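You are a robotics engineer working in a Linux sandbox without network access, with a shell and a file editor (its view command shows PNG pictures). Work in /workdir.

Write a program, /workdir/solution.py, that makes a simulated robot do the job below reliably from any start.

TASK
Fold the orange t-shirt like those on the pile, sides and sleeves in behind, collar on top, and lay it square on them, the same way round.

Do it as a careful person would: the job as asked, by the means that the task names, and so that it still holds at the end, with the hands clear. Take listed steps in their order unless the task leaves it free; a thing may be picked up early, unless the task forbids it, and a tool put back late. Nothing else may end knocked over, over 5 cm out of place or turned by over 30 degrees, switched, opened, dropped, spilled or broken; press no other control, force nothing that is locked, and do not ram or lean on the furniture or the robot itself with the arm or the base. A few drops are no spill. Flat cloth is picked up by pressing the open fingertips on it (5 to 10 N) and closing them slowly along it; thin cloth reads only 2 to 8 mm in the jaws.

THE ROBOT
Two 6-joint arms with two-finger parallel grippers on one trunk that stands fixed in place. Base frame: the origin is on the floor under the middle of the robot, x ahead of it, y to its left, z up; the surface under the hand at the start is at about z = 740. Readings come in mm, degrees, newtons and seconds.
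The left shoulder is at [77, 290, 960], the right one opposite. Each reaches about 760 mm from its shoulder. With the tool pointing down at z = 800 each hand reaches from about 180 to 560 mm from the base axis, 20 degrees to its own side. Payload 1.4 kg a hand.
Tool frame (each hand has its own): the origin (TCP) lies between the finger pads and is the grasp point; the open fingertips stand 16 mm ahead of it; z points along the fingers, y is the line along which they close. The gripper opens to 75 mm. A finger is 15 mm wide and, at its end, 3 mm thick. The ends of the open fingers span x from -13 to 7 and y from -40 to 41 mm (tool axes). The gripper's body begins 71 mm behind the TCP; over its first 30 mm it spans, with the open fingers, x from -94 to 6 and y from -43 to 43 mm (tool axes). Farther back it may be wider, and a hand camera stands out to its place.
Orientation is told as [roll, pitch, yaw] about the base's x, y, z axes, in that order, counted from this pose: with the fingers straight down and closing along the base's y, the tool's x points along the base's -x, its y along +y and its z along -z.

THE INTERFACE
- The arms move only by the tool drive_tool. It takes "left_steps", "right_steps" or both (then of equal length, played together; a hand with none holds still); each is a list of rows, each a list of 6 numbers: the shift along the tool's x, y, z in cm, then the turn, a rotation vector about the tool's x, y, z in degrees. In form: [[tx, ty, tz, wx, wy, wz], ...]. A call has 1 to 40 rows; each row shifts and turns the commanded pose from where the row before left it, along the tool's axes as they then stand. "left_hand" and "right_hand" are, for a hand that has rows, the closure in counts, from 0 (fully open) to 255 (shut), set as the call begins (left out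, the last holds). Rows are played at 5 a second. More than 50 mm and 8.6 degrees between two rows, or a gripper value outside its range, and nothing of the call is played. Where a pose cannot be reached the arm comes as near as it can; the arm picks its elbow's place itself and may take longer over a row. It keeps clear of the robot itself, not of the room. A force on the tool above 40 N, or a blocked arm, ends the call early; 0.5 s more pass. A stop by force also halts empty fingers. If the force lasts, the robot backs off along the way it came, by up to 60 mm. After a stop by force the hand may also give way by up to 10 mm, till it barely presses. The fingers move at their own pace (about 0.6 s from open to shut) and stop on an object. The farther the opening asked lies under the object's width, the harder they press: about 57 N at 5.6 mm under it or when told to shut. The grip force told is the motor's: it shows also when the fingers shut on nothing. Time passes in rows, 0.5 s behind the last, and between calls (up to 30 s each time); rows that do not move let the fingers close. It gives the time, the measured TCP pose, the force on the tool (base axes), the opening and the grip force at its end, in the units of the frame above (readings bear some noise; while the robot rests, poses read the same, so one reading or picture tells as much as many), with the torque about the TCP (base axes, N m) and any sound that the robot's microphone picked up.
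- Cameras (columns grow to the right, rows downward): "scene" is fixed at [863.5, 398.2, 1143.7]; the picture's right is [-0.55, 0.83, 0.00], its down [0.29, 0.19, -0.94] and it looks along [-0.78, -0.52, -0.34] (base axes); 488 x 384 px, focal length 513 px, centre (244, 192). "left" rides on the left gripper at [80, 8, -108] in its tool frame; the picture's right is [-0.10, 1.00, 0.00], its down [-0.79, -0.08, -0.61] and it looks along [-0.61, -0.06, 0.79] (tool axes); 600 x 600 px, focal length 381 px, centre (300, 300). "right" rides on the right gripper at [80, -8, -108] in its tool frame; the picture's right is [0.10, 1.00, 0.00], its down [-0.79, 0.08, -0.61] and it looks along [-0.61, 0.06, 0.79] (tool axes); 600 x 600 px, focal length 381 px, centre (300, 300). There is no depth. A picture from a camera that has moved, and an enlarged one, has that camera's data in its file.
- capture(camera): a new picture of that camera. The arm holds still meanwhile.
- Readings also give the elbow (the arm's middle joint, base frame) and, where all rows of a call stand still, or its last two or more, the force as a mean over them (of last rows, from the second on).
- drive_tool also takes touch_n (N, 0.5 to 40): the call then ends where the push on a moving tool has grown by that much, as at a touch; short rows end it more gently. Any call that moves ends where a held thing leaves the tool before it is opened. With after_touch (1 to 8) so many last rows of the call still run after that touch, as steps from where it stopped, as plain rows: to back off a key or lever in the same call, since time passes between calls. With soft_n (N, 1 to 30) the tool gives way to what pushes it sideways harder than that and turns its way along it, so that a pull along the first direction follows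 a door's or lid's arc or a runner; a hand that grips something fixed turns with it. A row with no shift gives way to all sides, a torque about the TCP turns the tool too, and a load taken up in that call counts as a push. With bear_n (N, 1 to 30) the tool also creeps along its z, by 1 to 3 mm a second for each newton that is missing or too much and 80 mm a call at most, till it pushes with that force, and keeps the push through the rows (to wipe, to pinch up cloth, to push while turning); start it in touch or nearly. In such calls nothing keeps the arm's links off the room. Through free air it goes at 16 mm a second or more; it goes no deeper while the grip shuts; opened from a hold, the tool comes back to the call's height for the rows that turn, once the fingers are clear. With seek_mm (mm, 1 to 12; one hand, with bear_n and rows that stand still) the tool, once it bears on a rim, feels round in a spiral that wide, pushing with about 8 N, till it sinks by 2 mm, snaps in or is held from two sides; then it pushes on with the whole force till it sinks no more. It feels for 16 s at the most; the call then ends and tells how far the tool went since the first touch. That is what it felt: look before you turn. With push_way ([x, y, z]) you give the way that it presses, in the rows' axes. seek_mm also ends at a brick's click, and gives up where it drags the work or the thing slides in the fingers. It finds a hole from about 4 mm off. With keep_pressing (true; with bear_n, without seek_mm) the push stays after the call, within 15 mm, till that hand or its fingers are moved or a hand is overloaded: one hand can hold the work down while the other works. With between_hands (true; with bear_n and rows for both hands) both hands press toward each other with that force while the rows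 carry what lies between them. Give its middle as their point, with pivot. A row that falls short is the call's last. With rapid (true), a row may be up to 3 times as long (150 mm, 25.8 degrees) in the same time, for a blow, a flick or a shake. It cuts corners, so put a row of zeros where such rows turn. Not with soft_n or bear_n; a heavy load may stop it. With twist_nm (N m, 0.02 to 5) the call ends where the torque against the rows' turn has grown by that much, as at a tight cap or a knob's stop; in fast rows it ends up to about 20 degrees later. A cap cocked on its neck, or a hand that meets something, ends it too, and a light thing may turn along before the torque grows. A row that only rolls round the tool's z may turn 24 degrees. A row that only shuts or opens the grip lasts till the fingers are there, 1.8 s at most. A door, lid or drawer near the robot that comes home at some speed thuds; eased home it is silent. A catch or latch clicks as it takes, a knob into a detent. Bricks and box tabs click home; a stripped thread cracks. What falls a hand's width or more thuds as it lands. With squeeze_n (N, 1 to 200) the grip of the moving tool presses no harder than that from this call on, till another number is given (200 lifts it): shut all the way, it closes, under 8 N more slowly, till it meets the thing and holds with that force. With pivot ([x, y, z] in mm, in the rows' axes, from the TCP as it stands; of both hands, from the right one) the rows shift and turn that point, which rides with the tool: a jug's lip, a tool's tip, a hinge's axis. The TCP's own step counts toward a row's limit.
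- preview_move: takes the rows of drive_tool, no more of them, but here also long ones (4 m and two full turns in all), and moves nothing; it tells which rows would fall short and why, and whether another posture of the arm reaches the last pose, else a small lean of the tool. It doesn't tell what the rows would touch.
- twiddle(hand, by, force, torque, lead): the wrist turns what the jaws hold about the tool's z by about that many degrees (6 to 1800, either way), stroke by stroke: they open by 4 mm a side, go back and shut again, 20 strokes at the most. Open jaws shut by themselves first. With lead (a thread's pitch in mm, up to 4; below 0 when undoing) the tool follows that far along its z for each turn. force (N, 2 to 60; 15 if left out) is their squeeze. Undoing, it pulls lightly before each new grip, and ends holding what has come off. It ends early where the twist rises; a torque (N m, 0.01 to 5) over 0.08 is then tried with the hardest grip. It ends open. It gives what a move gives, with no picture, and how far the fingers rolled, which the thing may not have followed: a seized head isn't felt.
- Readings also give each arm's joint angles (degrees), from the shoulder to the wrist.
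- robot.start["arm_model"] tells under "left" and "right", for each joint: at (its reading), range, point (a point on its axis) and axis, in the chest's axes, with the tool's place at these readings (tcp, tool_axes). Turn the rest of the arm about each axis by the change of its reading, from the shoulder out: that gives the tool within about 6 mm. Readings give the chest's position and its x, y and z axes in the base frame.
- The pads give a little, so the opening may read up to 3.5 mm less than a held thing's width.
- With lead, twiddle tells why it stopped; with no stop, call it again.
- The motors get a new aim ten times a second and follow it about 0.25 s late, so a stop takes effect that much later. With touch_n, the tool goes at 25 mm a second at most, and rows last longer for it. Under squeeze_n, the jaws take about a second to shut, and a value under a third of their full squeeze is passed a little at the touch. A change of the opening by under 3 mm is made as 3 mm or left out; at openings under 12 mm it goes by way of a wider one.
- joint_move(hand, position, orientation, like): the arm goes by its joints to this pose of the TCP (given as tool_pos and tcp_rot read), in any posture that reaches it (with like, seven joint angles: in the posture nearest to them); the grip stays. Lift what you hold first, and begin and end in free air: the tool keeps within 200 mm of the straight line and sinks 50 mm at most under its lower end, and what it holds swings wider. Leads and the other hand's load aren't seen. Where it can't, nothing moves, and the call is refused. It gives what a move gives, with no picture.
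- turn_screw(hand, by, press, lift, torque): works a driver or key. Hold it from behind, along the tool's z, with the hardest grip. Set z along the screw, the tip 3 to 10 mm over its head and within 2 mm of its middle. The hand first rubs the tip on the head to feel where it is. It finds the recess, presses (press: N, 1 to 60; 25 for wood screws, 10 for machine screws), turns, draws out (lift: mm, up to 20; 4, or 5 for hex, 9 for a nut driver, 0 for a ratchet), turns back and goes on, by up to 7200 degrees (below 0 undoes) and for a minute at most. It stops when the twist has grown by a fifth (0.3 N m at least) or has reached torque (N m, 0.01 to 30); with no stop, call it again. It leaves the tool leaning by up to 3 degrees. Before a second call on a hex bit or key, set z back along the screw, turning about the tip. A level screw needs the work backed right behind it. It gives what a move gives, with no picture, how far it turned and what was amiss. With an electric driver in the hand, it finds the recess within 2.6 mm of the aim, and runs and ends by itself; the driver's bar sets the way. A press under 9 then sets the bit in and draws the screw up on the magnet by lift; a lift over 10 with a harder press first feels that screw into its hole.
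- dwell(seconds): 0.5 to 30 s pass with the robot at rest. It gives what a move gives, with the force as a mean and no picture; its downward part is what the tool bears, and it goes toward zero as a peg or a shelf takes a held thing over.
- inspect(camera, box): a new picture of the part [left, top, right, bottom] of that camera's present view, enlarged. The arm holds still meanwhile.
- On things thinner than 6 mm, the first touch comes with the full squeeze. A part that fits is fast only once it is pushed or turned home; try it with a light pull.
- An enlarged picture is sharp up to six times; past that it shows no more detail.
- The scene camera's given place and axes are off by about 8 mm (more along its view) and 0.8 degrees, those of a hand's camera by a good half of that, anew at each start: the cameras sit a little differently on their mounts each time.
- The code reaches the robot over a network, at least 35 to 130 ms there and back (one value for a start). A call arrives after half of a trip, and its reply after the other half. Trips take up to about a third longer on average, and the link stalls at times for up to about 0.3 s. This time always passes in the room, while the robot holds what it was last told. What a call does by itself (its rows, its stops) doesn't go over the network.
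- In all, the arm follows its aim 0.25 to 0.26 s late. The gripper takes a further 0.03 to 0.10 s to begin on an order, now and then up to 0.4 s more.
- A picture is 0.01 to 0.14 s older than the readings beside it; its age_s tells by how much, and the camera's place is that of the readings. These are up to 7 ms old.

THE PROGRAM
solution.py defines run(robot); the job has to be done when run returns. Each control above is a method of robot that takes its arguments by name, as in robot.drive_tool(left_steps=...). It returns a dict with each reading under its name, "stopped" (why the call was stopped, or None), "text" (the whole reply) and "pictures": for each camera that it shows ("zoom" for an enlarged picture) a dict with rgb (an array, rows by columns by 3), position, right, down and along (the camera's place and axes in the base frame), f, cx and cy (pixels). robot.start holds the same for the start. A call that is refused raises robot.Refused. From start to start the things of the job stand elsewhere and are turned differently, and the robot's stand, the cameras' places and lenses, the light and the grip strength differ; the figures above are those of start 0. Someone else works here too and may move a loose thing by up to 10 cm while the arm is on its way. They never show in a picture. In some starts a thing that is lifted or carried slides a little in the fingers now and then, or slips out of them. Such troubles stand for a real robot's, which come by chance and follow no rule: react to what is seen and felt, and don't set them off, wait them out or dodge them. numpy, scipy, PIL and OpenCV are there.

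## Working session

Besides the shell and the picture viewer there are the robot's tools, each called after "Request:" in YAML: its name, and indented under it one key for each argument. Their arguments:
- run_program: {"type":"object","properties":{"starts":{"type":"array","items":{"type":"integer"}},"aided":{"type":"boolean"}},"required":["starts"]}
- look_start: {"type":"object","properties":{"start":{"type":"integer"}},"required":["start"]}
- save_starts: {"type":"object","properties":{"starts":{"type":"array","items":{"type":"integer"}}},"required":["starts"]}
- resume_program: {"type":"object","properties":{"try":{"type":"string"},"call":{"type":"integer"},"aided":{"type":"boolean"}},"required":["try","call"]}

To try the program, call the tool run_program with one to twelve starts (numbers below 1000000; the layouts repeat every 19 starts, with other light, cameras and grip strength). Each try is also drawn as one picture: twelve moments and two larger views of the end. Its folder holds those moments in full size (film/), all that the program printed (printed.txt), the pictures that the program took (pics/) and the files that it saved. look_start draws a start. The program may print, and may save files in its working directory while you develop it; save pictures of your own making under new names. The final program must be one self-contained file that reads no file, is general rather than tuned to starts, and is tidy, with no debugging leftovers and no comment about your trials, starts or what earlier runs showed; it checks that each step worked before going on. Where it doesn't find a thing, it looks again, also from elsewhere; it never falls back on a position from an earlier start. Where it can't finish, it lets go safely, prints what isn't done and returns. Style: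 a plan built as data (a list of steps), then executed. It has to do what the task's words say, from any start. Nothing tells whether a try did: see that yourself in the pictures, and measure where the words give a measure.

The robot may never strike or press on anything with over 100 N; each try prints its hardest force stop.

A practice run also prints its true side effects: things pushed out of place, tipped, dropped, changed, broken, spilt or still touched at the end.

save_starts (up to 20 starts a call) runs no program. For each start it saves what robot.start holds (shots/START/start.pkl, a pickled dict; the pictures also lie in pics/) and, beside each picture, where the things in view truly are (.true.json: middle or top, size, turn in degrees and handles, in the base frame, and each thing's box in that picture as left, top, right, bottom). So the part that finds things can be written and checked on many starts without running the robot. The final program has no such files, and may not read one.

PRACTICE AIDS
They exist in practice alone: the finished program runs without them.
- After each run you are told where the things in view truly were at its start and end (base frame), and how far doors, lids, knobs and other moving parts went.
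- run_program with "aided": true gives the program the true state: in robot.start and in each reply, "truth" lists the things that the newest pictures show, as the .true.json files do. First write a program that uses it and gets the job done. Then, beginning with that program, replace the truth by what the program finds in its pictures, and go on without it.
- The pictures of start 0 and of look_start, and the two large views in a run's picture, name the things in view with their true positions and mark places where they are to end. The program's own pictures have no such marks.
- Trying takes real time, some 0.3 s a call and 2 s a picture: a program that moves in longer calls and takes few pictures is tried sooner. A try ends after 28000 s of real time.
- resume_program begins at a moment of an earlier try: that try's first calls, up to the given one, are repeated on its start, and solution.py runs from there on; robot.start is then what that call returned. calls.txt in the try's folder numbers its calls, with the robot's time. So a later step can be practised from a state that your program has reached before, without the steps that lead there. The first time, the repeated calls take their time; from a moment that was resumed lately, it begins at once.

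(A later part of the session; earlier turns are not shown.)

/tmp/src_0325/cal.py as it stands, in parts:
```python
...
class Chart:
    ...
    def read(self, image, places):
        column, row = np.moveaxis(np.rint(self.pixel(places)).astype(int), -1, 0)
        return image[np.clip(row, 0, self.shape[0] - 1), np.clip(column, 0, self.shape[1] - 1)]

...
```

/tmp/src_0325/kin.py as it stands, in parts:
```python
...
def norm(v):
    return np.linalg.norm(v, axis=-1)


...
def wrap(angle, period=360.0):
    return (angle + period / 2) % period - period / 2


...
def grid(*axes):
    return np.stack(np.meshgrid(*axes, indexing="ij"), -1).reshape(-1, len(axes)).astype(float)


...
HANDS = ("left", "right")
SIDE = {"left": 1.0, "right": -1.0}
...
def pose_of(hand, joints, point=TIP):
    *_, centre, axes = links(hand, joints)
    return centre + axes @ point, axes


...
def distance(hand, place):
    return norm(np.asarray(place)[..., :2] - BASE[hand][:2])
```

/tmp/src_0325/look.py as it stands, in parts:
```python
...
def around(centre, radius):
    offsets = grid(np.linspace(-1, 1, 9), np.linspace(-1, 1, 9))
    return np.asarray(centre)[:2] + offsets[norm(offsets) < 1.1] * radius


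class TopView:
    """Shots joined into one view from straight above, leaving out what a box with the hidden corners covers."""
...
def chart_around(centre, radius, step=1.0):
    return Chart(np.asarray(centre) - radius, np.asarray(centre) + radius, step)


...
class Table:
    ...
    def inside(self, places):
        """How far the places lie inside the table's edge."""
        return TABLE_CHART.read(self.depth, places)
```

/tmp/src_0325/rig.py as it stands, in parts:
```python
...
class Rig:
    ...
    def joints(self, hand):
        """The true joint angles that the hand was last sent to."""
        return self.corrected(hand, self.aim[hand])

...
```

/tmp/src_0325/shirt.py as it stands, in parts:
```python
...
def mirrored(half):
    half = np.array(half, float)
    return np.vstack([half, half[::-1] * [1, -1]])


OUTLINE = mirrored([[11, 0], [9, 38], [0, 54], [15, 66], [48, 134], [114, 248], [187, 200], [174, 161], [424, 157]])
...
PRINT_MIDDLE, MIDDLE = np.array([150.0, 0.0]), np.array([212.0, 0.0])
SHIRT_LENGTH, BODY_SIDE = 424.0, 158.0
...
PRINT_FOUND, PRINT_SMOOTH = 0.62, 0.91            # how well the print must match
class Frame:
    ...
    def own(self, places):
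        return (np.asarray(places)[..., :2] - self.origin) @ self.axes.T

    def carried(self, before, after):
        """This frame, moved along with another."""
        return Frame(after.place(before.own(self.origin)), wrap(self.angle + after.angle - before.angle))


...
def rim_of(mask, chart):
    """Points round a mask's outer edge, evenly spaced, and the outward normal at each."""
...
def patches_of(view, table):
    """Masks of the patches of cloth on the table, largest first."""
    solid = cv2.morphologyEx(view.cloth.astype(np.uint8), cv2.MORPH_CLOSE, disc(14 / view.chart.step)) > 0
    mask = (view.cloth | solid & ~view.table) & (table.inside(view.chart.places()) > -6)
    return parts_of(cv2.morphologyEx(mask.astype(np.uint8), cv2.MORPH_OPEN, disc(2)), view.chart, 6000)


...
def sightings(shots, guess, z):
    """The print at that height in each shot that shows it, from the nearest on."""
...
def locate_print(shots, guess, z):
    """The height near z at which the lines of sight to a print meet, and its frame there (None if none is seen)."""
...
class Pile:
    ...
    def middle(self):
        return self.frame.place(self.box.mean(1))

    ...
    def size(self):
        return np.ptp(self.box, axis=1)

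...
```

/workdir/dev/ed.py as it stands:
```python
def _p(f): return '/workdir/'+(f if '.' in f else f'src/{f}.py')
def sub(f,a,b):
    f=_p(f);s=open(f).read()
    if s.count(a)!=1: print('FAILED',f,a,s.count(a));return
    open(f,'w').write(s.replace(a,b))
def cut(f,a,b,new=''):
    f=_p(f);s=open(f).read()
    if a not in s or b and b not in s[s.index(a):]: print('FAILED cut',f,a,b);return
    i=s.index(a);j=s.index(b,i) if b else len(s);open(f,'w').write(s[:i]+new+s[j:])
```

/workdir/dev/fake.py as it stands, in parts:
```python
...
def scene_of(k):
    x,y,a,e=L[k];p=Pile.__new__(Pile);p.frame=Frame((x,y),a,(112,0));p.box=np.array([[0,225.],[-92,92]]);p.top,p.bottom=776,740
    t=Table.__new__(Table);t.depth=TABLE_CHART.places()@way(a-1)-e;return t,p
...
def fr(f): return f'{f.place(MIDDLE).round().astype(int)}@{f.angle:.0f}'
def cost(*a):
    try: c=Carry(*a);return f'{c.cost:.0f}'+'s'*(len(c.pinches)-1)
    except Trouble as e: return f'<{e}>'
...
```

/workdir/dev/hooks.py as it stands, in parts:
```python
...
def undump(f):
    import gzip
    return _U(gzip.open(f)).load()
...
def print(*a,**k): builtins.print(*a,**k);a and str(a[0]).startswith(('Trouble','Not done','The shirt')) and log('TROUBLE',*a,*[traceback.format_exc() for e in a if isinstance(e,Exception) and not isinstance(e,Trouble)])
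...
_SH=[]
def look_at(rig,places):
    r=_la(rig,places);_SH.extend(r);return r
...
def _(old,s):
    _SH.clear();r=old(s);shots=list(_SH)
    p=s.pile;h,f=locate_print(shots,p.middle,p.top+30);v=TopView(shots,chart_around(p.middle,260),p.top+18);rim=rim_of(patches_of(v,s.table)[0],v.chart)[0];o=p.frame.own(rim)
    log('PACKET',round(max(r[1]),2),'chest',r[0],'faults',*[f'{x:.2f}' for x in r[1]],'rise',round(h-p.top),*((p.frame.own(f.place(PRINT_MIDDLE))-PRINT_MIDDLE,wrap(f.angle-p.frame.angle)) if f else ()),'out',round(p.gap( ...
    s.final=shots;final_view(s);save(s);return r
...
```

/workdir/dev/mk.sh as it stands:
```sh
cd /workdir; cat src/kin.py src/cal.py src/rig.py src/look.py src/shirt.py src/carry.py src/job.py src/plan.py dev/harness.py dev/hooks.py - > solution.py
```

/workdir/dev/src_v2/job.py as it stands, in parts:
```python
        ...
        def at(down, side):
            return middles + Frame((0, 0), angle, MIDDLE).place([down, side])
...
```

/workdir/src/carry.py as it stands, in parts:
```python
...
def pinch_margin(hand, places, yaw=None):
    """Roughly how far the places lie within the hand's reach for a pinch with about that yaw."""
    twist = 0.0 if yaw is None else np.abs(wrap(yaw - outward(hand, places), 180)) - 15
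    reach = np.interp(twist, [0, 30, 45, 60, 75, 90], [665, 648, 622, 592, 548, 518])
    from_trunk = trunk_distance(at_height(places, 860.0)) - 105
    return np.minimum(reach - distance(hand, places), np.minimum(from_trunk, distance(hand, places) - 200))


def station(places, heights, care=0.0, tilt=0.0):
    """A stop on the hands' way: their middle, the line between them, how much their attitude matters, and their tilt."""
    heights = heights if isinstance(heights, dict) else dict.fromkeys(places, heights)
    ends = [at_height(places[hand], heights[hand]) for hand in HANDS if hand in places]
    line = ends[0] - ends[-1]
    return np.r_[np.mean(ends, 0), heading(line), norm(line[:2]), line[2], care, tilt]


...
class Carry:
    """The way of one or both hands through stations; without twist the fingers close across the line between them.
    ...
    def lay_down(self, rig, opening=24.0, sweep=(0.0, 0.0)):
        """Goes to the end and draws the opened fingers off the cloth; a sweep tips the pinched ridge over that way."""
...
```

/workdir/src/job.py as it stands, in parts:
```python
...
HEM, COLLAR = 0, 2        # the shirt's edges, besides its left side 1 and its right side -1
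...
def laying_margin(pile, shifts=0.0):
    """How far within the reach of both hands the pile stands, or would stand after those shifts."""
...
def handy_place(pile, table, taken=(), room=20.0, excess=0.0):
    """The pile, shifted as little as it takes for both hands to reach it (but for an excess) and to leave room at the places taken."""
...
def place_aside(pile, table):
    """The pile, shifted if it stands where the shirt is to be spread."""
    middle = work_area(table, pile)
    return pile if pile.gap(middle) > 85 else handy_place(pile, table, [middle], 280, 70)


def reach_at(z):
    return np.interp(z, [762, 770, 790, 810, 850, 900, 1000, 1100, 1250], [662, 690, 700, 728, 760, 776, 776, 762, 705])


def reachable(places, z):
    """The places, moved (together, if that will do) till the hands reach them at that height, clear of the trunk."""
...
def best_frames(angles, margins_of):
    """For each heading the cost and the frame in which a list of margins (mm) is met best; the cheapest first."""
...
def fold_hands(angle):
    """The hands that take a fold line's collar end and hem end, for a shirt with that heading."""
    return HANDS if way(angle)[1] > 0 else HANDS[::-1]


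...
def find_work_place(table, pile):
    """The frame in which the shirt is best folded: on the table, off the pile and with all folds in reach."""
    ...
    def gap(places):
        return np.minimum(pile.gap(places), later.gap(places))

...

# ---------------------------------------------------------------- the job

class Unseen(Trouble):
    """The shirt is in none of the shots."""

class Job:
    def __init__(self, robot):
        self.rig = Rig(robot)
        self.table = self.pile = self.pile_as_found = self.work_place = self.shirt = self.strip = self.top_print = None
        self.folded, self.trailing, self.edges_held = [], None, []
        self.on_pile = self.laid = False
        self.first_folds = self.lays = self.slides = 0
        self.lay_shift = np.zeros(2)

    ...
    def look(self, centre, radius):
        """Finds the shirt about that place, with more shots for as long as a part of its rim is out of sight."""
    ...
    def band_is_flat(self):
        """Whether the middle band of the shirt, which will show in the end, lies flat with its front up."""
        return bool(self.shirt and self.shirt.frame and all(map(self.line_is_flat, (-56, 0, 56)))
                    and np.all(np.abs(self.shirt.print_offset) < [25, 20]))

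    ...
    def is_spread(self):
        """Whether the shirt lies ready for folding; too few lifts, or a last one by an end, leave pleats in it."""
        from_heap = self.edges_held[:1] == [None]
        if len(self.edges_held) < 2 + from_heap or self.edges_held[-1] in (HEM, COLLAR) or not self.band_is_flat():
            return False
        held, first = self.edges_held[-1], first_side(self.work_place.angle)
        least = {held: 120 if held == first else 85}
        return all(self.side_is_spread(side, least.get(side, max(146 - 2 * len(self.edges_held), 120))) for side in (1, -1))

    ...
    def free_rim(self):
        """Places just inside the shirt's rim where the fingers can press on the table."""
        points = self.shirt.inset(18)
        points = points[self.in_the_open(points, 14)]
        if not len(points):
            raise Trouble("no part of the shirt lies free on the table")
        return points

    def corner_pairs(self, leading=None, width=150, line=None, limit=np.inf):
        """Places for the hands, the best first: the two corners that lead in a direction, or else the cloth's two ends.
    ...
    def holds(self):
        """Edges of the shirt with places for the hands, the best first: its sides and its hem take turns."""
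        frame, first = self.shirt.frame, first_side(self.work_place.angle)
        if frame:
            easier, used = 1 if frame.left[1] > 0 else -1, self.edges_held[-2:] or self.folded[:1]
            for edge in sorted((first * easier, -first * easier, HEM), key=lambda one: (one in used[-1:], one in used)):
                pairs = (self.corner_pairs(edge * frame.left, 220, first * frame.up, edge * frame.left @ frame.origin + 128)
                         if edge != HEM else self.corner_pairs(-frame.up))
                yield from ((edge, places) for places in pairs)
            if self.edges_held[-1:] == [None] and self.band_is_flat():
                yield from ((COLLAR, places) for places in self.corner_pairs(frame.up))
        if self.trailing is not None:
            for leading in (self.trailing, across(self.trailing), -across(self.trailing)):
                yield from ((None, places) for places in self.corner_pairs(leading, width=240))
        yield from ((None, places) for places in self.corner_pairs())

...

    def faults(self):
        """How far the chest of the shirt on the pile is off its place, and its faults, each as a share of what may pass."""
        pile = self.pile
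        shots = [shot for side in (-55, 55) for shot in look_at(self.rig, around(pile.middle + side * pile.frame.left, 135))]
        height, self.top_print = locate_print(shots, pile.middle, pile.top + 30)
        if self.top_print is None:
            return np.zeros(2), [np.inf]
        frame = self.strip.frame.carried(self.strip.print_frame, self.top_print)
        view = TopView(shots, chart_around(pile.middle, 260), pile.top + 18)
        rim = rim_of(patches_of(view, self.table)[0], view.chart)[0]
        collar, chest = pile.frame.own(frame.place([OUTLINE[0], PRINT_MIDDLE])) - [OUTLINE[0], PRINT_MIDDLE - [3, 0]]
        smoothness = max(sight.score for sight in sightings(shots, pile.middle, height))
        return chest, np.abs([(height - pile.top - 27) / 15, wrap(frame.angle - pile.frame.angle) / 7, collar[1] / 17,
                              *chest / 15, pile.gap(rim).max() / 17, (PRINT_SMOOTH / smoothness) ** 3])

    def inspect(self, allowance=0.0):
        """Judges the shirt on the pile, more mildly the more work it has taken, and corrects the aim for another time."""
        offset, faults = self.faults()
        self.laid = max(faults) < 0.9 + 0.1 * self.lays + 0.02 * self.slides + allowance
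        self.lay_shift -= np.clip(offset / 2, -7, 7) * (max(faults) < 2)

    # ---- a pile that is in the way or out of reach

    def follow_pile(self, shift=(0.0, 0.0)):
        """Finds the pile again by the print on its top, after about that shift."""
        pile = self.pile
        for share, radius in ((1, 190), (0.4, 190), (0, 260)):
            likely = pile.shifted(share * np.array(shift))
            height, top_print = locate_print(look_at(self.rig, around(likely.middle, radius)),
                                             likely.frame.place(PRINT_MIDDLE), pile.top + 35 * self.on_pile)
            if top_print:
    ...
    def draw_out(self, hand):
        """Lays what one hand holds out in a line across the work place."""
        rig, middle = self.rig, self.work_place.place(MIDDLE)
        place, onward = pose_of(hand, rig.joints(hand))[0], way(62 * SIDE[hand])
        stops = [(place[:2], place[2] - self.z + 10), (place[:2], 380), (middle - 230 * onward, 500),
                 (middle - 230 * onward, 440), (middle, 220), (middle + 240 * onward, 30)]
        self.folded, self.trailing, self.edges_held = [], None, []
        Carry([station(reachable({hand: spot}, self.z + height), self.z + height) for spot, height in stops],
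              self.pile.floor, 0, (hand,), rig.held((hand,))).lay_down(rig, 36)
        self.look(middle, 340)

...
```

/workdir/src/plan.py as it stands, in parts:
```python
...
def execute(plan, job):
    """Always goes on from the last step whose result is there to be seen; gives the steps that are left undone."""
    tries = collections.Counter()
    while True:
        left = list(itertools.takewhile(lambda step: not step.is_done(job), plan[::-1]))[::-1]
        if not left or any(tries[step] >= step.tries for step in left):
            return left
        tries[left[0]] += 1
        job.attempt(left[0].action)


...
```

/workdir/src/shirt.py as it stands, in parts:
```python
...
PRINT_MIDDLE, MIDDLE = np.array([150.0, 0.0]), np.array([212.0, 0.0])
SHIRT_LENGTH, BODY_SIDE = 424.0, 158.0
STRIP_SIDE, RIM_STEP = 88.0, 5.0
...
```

```bash
cd /workdir; cat > /tmp/e.py <<'EOF'
exec(open('dev/ed.py').read())
sub('job','''            if self.edges_held[-1:] == [None] and self.band_is_flat():
                yield from ((COLLAR, places) for places in self.corner_pairs(frame.up))
''','''        if self.band_is_flat():
            rim = self.free_rim()
            shoulders = rim[norm(rim[:, None] - frame.place(SHOULDERS)).argmin(0)]
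            yield COLLAR, dict(zip(HANDS, shoulders if frame.left[1] > -0.35 else shoulders[::-1]))
''')
sub('shirt','SHIRT_LENGTH, BODY_SIDE =','SHOULDERS = mirrored([[64, 125]])\nSHIRT_LENGTH, BODY_SIDE =')
sub('job','too few lifts, or a last one by an end, leave pleats in it.','it keeps pleats unless the last of several lifts is by a side.')
sub('job','self.edges_held[-1] in (HEM, COLLAR) or','self.edges_held[-1] not in (1, -1) or')
sub('job','''

# ---------------------------------------------------------------- the job
''','''

def drawing_place(table, pile, hand, middle):
    """The frame near that middle along which one hand can lay the shirt out, so that each end is then in reach of a hand."""
    def margins_of(at, angle):
        yield from (reach_at(pile.bottom + 470) - distance(hand, at(-18, 0)), distance(hand, at(-18, 0)) - 200,
                    reach_at(pile.bottom + 30) - distance(hand, at(452, 0)), 60 - norm(at(212, 0) - middle) / 2)
        yield from (pinch_margin(taker, at(down, 0)) for taker, down in zip(fold_hands(angle), (0, 440)))
        for down in (0, 150, 300, 450):
            yield from (pile.gap(at(down, 0)) - 80, table.inside(at(down, 0)) - 50)

    return best_frames(np.r_[40:141:10, 220:321:10], margins_of)[0][1]


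# ---------------------------------------------------------------- the job
''')
cut('job','        rig, middle = self.rig, self.work_place.place(MIDDLE)\n        place, onward','        self.folded, self.trailing, self.edges_held = [], None, []\n        Carry','''        rig, frame = self.rig, drawing_place(self.table, self.pile, hand, self.work_place.place(MIDDLE))
        place = pose_of(hand, rig.joints(hand))[0]
        stops = [(place[:2], place[2] - self.z + 10), (place[:2], 380)] + [
            (frame.place([down, 0]), height) for down, height in ((-18, 500), (-18, 440), (212, 220), (452, 30))]
''')
sub('job','''.lay_down(rig, 36)
        self.look(middle, 340)''','''.lay_down(rig, 36)
        self.look(frame.place(MIDDLE), 340)''')
EOF
python3 /tmp/e.py; sh dev/mk.sh </dev/null; cd dev;  python3 t60.py 047_start1160:246,264,282,300,315
cat > t61.py <<'EOF'
from fake import *
for k in L:
    t,p=scene_of(k);f=find_work_place(t,p);p0=p
    p=place_aside(p,t)
    if laying_margin(p)<=0: p=handy_place(p,t,f.place(grid([0,100,200,300,424],[-88,88])))
    for hand in HANDS:
        g=drawing_place(t,p,hand,f.place(MIDDLE))
        place=p.frame.place([185,45*SIDE[hand]])
        j=None
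        try:
            c=Carry([station({hand: place}, p.top+12 + height) for height in (0, 60)], p.floor, 0, (hand,));j=c.tracks[hand][1]
        except Trouble: pass
        stops = [(place[:2], 60), (place[:2], 380)] + [(g.place([down, 0]), height) for down, height in ((-18, 500), (-18, 440), (212, 220), (452, 30))]
        r=cost([station(reachable({hand: spot}, 740 + height), 740 + height) for spot, height in stops],p.floor, 0, (hand,), {hand:j}) if j is not None else 'nopinch'
        print(k,hand[0],'pile',p.middle.round(),'work',fr(f),'line',g.place([-18,0]).round(),g.place([452,0]).round(),'gap',round(p.gap(g.place(grid(range(0,451,50),[0]))).min()),'table',round(t.inside(g.place(grid(range(0,451,50),[0]))).min()),r)
EOF
python3 t61.py
```

```text
047_start1160 246 [518 169]@-114 work [490 150]@16 held [None, None, None] tried [] edge 2 [  65. -126.] [ 67. 126.] w 251 toward True [480 250]@-30
047_start1160 264 [455 225]@-92 work [490 150]@16 held [None, None, None] tried [0] edge 2 [ 70. 125.] [  62. -123.] w 249 toward False [450 120]@195
047_start1160 282 [534 146]@-101 work [490 150]@16 held [None, None, None] tried [0] edge 2 [ 61. 128.] [  58. -127.] w 255 toward False [450 120]@195
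047_start1160 300 [462 213]@-96 work [490 150]@16 held [None, None, None] tried [0] edge 2 [ 61. 129.] [  58. -129.] w 258 toward False [450 120]@195
047_start1160 315 [528 148]@-102 work [490 150]@16 held [None, None, None] tried [0] edge 2 [ 60. 128.] [  57. -126.] w 254 toward False [450 120]@195
0 l pile [ 463. -353.] work [470 110]@16 line [ 391. -106.] [552. 336.] gap 173 table 182 5
0 r pile [ 463. -353.] work [470 110]@16 line [322. 286.] [624. -74.] gap 193 table 118 6
2 l pile [ 513. -203.] work [490 130]@16 line [352.  -6.] [654. 354.] gap 125 table 98 4
2 r pile [ 513. -203.] work [490 130]@16 line [332. 346.] [634. -14.] gap 97 table 78 8
3 l pile [ 463. -253.] work [470 110]@16 line [332. -36.] [634. 324.] gap 141 table 128 4
3 r pile [ 463. -253.] work [470 110]@16 line [322. 306.] [624. -54.] gap 118 table 118 6
6 l pile [ 463. -203.] work [470 120]@16 line [304.   2.] [664. 304.] gap 130 table 102 4
6 r pile [ 463. -203.] work [470 120]@16 line [322. 336.] [624. -24.] gap 100 table 118 7
9 l pile [ 513. -303.] work [490 120]@16 line [375. -79.] [610. 328.] gap 150 table 120 4
9 r pile [ 513. -303.] work [490 120]@16 line [342. 286.] [644. -74.] gap 138 table 88 7
10 l pile [ 463. -303.] work [470 110]@16 line [322. -66.] [624. 294.] gap 161 table 118 4
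10 r pile [ 463. -303.] work [470 110]@16 line [322. 286.] [624. -74.] gap 145 table 118 6
16 l pile [ 513. -253.] work [490 120]@16 line [375. -49.] [610. 358.] gap 130 table 120 4
16 r pile [ 513. -253.] work [490 120]@16 line [342. 306.] [644. -54.] gap 109 table 88 6
1 l pile [ 619. -104.] work [490 140]@16 line [395.  -9.] [630. 398.] gap 139 table 88 4
1 r pile [ 619. -104.] work [490 140]@16 line [271. 386.] [432. -56.] gap 78 table 65 8
17 l pile [ 613. -105.] work [460 110]@24 line [322. -46.] [624. 314.] gap 162 table 108 4
17 r pile [ 613. -105.] work [460 110]@24 line [370. 330.] [ 370. -140.] gap 100 table 60 7
15 l pile [597. -42.] work [480 180]@16 line [395.  61.] [630. 468.] gap 129 table 82 4
15 r pile [597. -42.] work [480 180]@16 line [215. 429.] [450.  22.] gap 60 table 77 8
11 l pile [ 358. -307.] work [ 520 -140]@-16 line [ 511. -236.] [672. 206.] gap 82 table 73 6
11 r pile [ 358. -307.] work [ 520 -140]@-16 line [550.  77.] [ 632. -386.] gap 116 table 89 6
```

```bash
cd /workdir; for r in runs/046* runs/047*; do grep -h "^PACKET\|^PICKED" $r/log.txt | grep -B1 "^PACKET" | grep -v "^--" | tr '\n' ' ' | sed 's/PICKED/\n/g' | grep PACKET | sed "s/^/$(basename $r | cut -c10-)/" | sed 's/faults.*rise/rise/' | cut -c1-220; done
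```

```text
1140 [6.8, 6.5] PACKET 0.52 rise 35 [-8.6 -4.4] 2.0 out 8 collar/right [3.8 8.1] fold/left [4.3 6.9] 
1141 [5.2, 6.5] PACKET 0.59 rise 36 [-10.6 -10.1] 0.5 out 12 collar/right [11.6  5.2] fold/left [5.7 7.1] PACKET 0.6 rise 37 [ -9.5 -11.3] 0.5 out 8 collar/right [7.6 6.1] fold/left [8.3 7.6] 
1142 [6.0, 6.2] PACKET 0.6 rise 37 [-14.8  -2.6] 1.5 out 10 collar/right [10.4 -0.2] fold/left [2.8 5.9] 
1143 [6.5, 6.8] PACKET 0.42 rise 33 [-15.3   5.5] -0.5 out 8 collar/right [7.6 2.6] fold/left [6.6 7.3] 
1144 [6.2, 5.3] PACKET 0.88 rise 30 [-3.9  1.5] -5.5 out 18 collar/right [ 8.2 11.4] fold/left [ 6.2 17.5] PACKET 1.07 rise 31 [-4.7  1.6] -5.5 out 21 collar/right [ 7.3 11.6] fold/left [10.1 21.4] 
1145 [5.8, 6.1] PACKET 0.76 rise 39 [-17.6 -12.7] -5.5 out 12 collar/right [11.8  6.2] fold/left [ 6.  -4.2] 
1146 [6.0, 5.2] PACKET 0.76 rise 38 [-15.3   4. ] -2.0 out 15 collar/right [8.7 4.9] fold/left [ 3.  15.2] 
1147 [6.9, 6.4] PACKET 1.14 rise 31 [-9.7 14.7] -1.5 out 23 collar/right [9.1 4.7] fold/left [ 5.3 22.7] 
1147 [6.2, 6.3] PACKET 1.12 rise 37 [-15.4  21.9] -3.5 out 22 collar/right [ 6.6 -0.7] fold/left [ 8.5 22.4] 
1148 [5.7, 5.2] PACKET 0.94 rise 39 [-17.1  -3.8] -2.5 out 19 collar/right [14.  18.9] fold/left [3.8 4.1] 
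1149 [6.1, 6.4] PACKET 0.61 rise 37 [-0.1 -9.1] -3.5 out 12 collar/right [1.8 3.2] fold/left [ 6.1 11.9] 
1150 [5.5, 6.2] PACKET 0.88 rise 41 [9.2 1.9] 3.5 out 12 collar/right [-8.8 11.6] fold/left [11.  -1.5] 
1151 [5.3, 5.0] PACKET 1.42 rise 30 [ 0.3 12.7] -0.5 out 28 collar/right [-2.3  4.1] fold/left [11.5 28.4] 
1152 [5.7, 6.5] PACKET 1.27 chest [-8.  -5.4] rise 34 [-23.2  -4.7] -7.5 out 16 collar/right [15.7 10. ] fold/left [ 0.3 14.2] 
1152 [6.5, 5.5] PACKET 1.89 chest [ 1.9 -7.9] rise 26 [-10.3  -0.9] -3.0 out 32 collar/right [ 8.4 18. ] fold/left [ 8.9 32.2] 
1153 [5.8, 6.7] PACKET 0.88 chest [-6.  -7.8] rise 38 [-14.7  -9.1] 0.5 out 15 collar/right [ 9.2 14.9] fold/left [ 5.1 -1.8] 
1154 [6.2, 6.7] PACKET 0.91 chest [ 6.4 -9.4] rise 37 [ -5.7 -19.6] 2.0 out 9 collar/right [-2.9  9.2] fold/left [ 7.2 -5.2] 
1155 [6.2, 5.0] PACKET 1.11 chest [-3.9 -0.2] rise 30 [-14.4  -0.4] 0.5 out 19 collar/right [18.6 14.2] fold/left [ 9.1 18.8] 
1156 [7.0, 5.6] PACKET 0.95 chest [ 3.7 -2.7] rise 32 [-0.6 -4.4] 1.5 out 16 collar/right [ 7.2 16.2] fold/left [6.7 8.2] 
1157 [6.2, 5.2] PACKET 0.91 chest [0.6 6.3] rise 41 [-7.4  3.5] 5.0 out 17 collar/right [ 10.2 -12.4] fold/left [14.2 17.2] 
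1158 [5.5, 7.0] PACKET 0.88 chest [0.7 6.2] rise 30 [-6.2 14.7] 0.5 out 10 collar/right [9.5 8.2] fold/left [5.4 8.3] 
1159 [4.6, 5.3] PACKET 1.62 chest [1.2 3.4] rise 33 [-14.1  19.3] 2.5 out 28 collar/right [12.6 27.5] fold/left [22.8 20.5] 
1159 [5.1, 6.2] PACKET 1.47 chest [9.8 7.4] rise 30 [ -3.1 -10.8] 1.5 out 25 collar/right [ 2.  18.5] fold/left [ 8.3 25.1] 
1160 [5.7, 4.9] PACKET 1.32 chest [ 7.7 19.8] rise 38 [-5.4  7.7] 4.0 out 19 collar/right [ 6.8 17.3] fold/left [15.2 18.5] 
1161 [6.6, 6.1] PACKET 1.31 chest [-5.1  0.6] rise 32 [-17.3  -1.1] 4.0 out 22 collar/right [22.3 12.1] fold/left [10.2  7.8] 
1161 [6.1, 6.8] PACKET 0.96 chest [0.  2.2] rise 40 [-7.4 -4.5] 4.0 out 9 collar/right [8.7 5.6] fold/left [6.2 2.5] 
1162 [6.5, 6.8] PACKET 0.83 chest [5.2 1.6] rise 34 [-6.5 -7.3] 0.5 out 10 collar/right [ 9.4 10.3] fold/left [7.  8.2] 
1163 [5.5, 5.8] PACKET 1.43 chest [ -4.9 -15.2] rise 34 [-16.3 -24.9] -4.5 out 21 collar/right [11.5 21.5] fold/left [4.3 8.8] 
1163 [4.8, 6.7] PACKET 1.56 chest [12.5 -5.3] rise 39 [ 2.7 -1.4] -3.0 out 27 collar/right [-6.7 11. ] fold/left [26.5 24.8] 
```

```bash
cd /workdir; for r in runs/04[0-7]* runs/03[5-9]*; do [ -f $r/log.txt ] && grep -h "^PACKET\|^PINCH 68\|^PINCH 75" $r/log.txt | sed 's/faults.*rise/rise/; s/chest \[[^]]*\]//; s/rise.*out/out/' | tr '\n' ' ' | sed 's/\(fold\/left \[[^]]*\]\)/\1\n/g' | grep "PINCH 75" | sed "s/^/$(basename $r) /" | cut -c1-220; echo; done | grep -v '^$'
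```

```text
041_start1113 PINCH 68 l4.4 r3.6 PINCH 75.0 r4.2 PINCH 75.0 r4.8 PACKET 5.24 out 105 collar/right [-14.1 104.7] fold/left [39.6 29.7]
041_start1132 PINCH 68 r5.0 PINCH 68 l1.7 PINCH 75.0 l3.0 PINCH 75.0 l3.6 PINCH 68 r7.9 PINCH 68 l4.0 PINCH 75.0 l4.0 PINCH 75.0 l4.0 
047_start1160 PINCH 68 l5.7 r4.1 PINCH 75.0 r4.9 PACKET 1.32  out 19 collar/right [ 6.8 17.3] fold/left [15.2 18.5]
```

```bash
cd /workdir; grep -c "^PINCH 7" runs/0[234]*/log.txt | grep -v ":0"; for r in runs/03* runs/04*; do [ -f $r/log.txt ] && grep -h -B2 -A2 "^PINCH 7" $r/log.txt | grep "^PINCH [67]" | tr '\n' ' '| sed "s/^/$(basename $r) /"; echo; done | grep -v '^$' | cut -c1-250
```

```text
runs/034_start1008/log.txt:2
runs/034_start1013/log.txt:1
runs/034_start1016/log.txt:1
runs/034_start1023/log.txt:1
runs/041_start1113/log.txt:2
runs/041_start1132/log.txt:4
runs/047_start1160/log.txt:1
034_start1008 PINCH 75.0 l5.8 r4.2 PINCH 75.0 r5.0 
034_start1013 PINCH 75.0 r7.6 
034_start1016 PINCH 75.0 r6.3 
034_start1023 PINCH 75.0 l7.3 
041_start1113 PINCH 75.0 r4.2 PINCH 75.0 r4.8 
041_start1132 PINCH 75.0 l3.0 PINCH 75.0 l3.6 PINCH 75.0 l4.0 PINCH 75.0 l4.0 
047_start1160 PINCH 75.0 r4.9 
```

```bash
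cd /workdir; cat > /tmp/e.py <<'EOF'
exec(open('dev/ed.py').read())
cut('job','    def faults(self):','    # ---- a pile that is in the way','''    def faults(self):
        """How far the chest of the shirt on the pile is off its place, and its faults, each as a share of what may pass."""
        pile = self.pile
        shots = [shot for side in (-55, 55) for shot in look_at(self.rig, around(pile.middle + side * pile.frame.left, 135))]
        height, self.top_print = locate_print(shots, pile.middle, pile.top + 30)
        if self.top_print is None:
            return np.zeros(2), {"print": np.inf}
        frame = self.strip.frame.carried(self.strip.print_frame, self.top_print)
        view = TopView(shots, chart_around(pile.middle, 260), pile.top + 18)
        rim = rim_of(patches_of(view, self.table)[0], view.chart)[0]
        collar, chest = pile.frame.own(frame.place([OUTLINE[0], PRINT_MIDDLE])) - [OUTLINE[0], PRINT_MIDDLE - [3, 0]]
        match = max(sight.score for sight in sightings(shots, pile.middle, height))
        return chest, {"height": abs(height - pile.top - 27) / 15.5,
                       "heading": abs(wrap(frame.angle - pile.frame.angle)) / 7.5,
                       "collar": abs(collar[1]) / 20,
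                       "place": np.abs(chest / [15, 18]).max(),
                       "overhang": pile.gap(rim - 2 * pile.frame.up).max() / 19,
                       "width": (np.ptp(rim @ pile.frame.left) - pile.size[1]) / 29,
                       "smoothness": (PRINT_SMOOTH / match) ** 3}

    def inspect(self, allowance=0.0):
        """Judges the shirt on the pile, more mildly the more work it has taken, and corrects the aim for another time."""
        offset, faults = self.faults()
        worst = max(faults, key=faults.get)
        self.laid = faults[worst] < 0.93 + 0.1 * self.lays + min(0.04 * self.slides, 0.25) + allowance
        self.lay_shift -= np.clip(offset / 2, -7, 7) * (faults[worst] < 2)
        if not self.laid:
            print(f"The shirt is to be folded again: its {worst} is not right.")

''')
sub('plan','''        tries[left[0]] += 1
''','''        tries[left[0]] += 1
        print("Step:", left[0].aim)
''')
EOF
python3 /tmp/e.py
python3 - <<'EOF'
import re
s=open('/workdir/dev/hooks.py').read()
s=s.replace("round(max(r[1]),2)","round(max(r[1].values()),2)").replace("for x in r[1]]","for x in r[1].values()]")
open('/workdir/dev/hooks.py','w').write(s)
EOF
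sh dev/mk.sh </dev/null; cat > dev/t62.py <<'EOF'
import fake
from fake import *
import glob,re
for d in sorted(glob.glob('/workdir/runs/04[67]_*')):
    for f in sorted(glob.glob(d+'/view_*final*')):
        call=int(re.search(r'_(\d+)final',f).group(1))
        job,_,_=undump(f'{d}/state_{call:03d}.pkl')
        sh=job.final
        for s in sh: s.rgb=cv2.imread(s.file)
        it=iter([sh[:len(sh)//2],sh[len(sh)//2:]])
        fake.look_at=lambda *a:(lambda r:(fake._SH.extend(r),r)[1])(next(it))
        fake.final_view=fake.save=lambda *a:None;fake.log=lambda *a:None
        c,fl=job.faults();w=max(fl,key=fl.get)
        print(d[-4:],call,job.lays,job.slides,w,*[f'{k[:4]} {v:.2f}' for k,v in fl.items()],'OK' if fl[w]<0.93+0.1*job.lays+min(0.04*job.slides,0.25) else 'REJECT')
EOF
cd dev; python3 t62.py
```

```text
1140 194 1 0 smoothness heig 0.53 head 0.25 coll 0.10 plac 0.37 over 0.43 widt 0.52 smoo 0.81 OK
1141 129 1 1 smoothness heig 0.61 head 0.34 coll 0.32 plac 0.01 over 0.51 widt 0.42 smoo 0.82 OK
1141 168 1 4 smoothness heig 0.62 head 0.34 coll 0.38 plac 0.08 over 0.54 widt 0.47 smoo 0.86 OK
1142 166 1 0 smoothness heig 0.62 head 0.28 coll 0.14 plac 0.22 over 0.44 widt 0.20 smoo 0.82 OK
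1143 125 1 0 smoothness heig 0.39 head 0.02 coll 0.42 plac 0.46 over 0.45 widt 0.34 smoo 0.87 OK
1144 141 1 1 smoothness heig 0.22 head 0.40 coll 0.11 plac 0.53 over 0.92 widt 1.00 smoo 1.30 REJECT
1144 180 1 4 smoothness heig 0.23 head 0.40 coll 0.12 plac 0.54 over 1.13 widt 1.14 smoo 1.43 REJECT
1145 112 1 0 smoothness heig 0.78 head 0.44 coll 0.41 plac 0.42 over 0.51 widt 0.07 smoo 0.81 OK
1146 149 1 0 smoothness heig 0.70 head 0.25 coll 0.13 plac 0.11 over 0.80 widt 0.69 smoo 0.82 OK
1147 117 1 0 overhang heig 0.28 head 0.49 coll 0.25 plac 0.78 over 1.19 widt 0.95 smoo 0.82 REJECT
1147 257 2 0 overhang heig 0.64 head 0.66 coll 0.09 plac 0.77 over 1.18 widt 0.75 smoo 0.81 REJECT
1148 140 1 0 overhang heig 0.77 head 0.40 coll 0.14 plac 0.25 over 0.99 widt 0.79 smoo 0.80 OK
1149 165 1 0 smoothness heig 0.63 head 0.30 coll 0.09 plac 0.41 over 0.62 widt 0.52 smoo 0.78 OK
1150 101 1 0 place heig 0.91 head 0.01 coll 0.07 plac 1.09 over 0.68 widt 0.35 smoo 0.92 REJECT
1151 270 1 7 overhang heig 0.18 head 0.55 coll 0.14 plac 0.79 over 1.49 widt 1.12 smoo 0.83 REJECT
1152 232 1 0 collar heig 0.43 head 0.89 coll 1.08 plac 0.53 over 0.75 widt 0.84 smoo 0.82 REJECT
1152 359 2 0 width heig 0.05 head 0.30 coll 0.66 plac 0.44 over 1.69 widt 1.73 smoo 0.88 REJECT
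1153 144 1 0 smoothness heig 0.70 head 0.38 coll 0.73 plac 0.43 over 0.78 widt 0.45 smoo 0.84 OK
1154 144 1 0 smoothness heig 0.64 head 0.11 coll 0.57 plac 0.52 over 0.49 widt 0.14 smoo 0.91 OK
1155 285 1 5 width heig 0.17 head 0.01 coll 0.00 plac 0.26 over 0.99 widt 1.14 smoo 0.86 OK
1156 339 1 0 smoothness heig 0.34 head 0.30 coll 0.13 plac 0.24 over 0.85 widt 0.84 smoo 0.88 OK
1157 193 1 1 height heig 0.89 head 0.39 coll 0.67 plac 0.35 over 0.85 widt 0.14 smoo 0.82 OK
1157 232 1 4 overhang heig 0.87 head 0.39 coll 0.82 plac 0.51 over 0.90 widt 0.16 smoo 0.85 OK
1158 239 1 0 smoothness heig 0.20 head 0.02 coll 0.33 plac 0.34 over 0.44 widt 0.57 smoo 0.88 OK
1159 173 1 0 width heig 0.40 head 0.20 coll 0.01 plac 0.19 over 1.45 widt 1.66 smoo 0.90 REJECT
1159 343 2 0 width heig 0.16 head 0.03 coll 0.34 plac 0.65 over 1.32 widt 1.50 smoo 0.89 REJECT
1160 149 1 1 width heig 0.73 head 0.06 coll 0.93 plac 1.10 over 0.97 widt 1.24 smoo 0.98 REJECT
1161 137 1 0 overhang heig 0.35 head 0.51 coll 0.49 plac 0.34 over 1.07 widt 0.69 smoo 0.82 REJECT
1161 371 2 0 height heig 0.86 head 0.78 coll 0.81 plac 0.12 over 0.43 widt 0.28 smoo 0.83 OK
1162 131 1 0 smoothness heig 0.44 head 0.16 coll 0.23 plac 0.35 over 0.54 widt 0.64 smoo 0.83 OK
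1163 181 1 1 smoothness heig 0.43 head 0.46 coll 1.18 plac 0.84 over 1.13 widt 1.04 smoo 1.43 REJECT
1163 489 2 9 overhang heig 0.76 head 0.35 coll 0.58 plac 0.83 over 1.50 widt 1.24 smoo 1.06 REJECT
```

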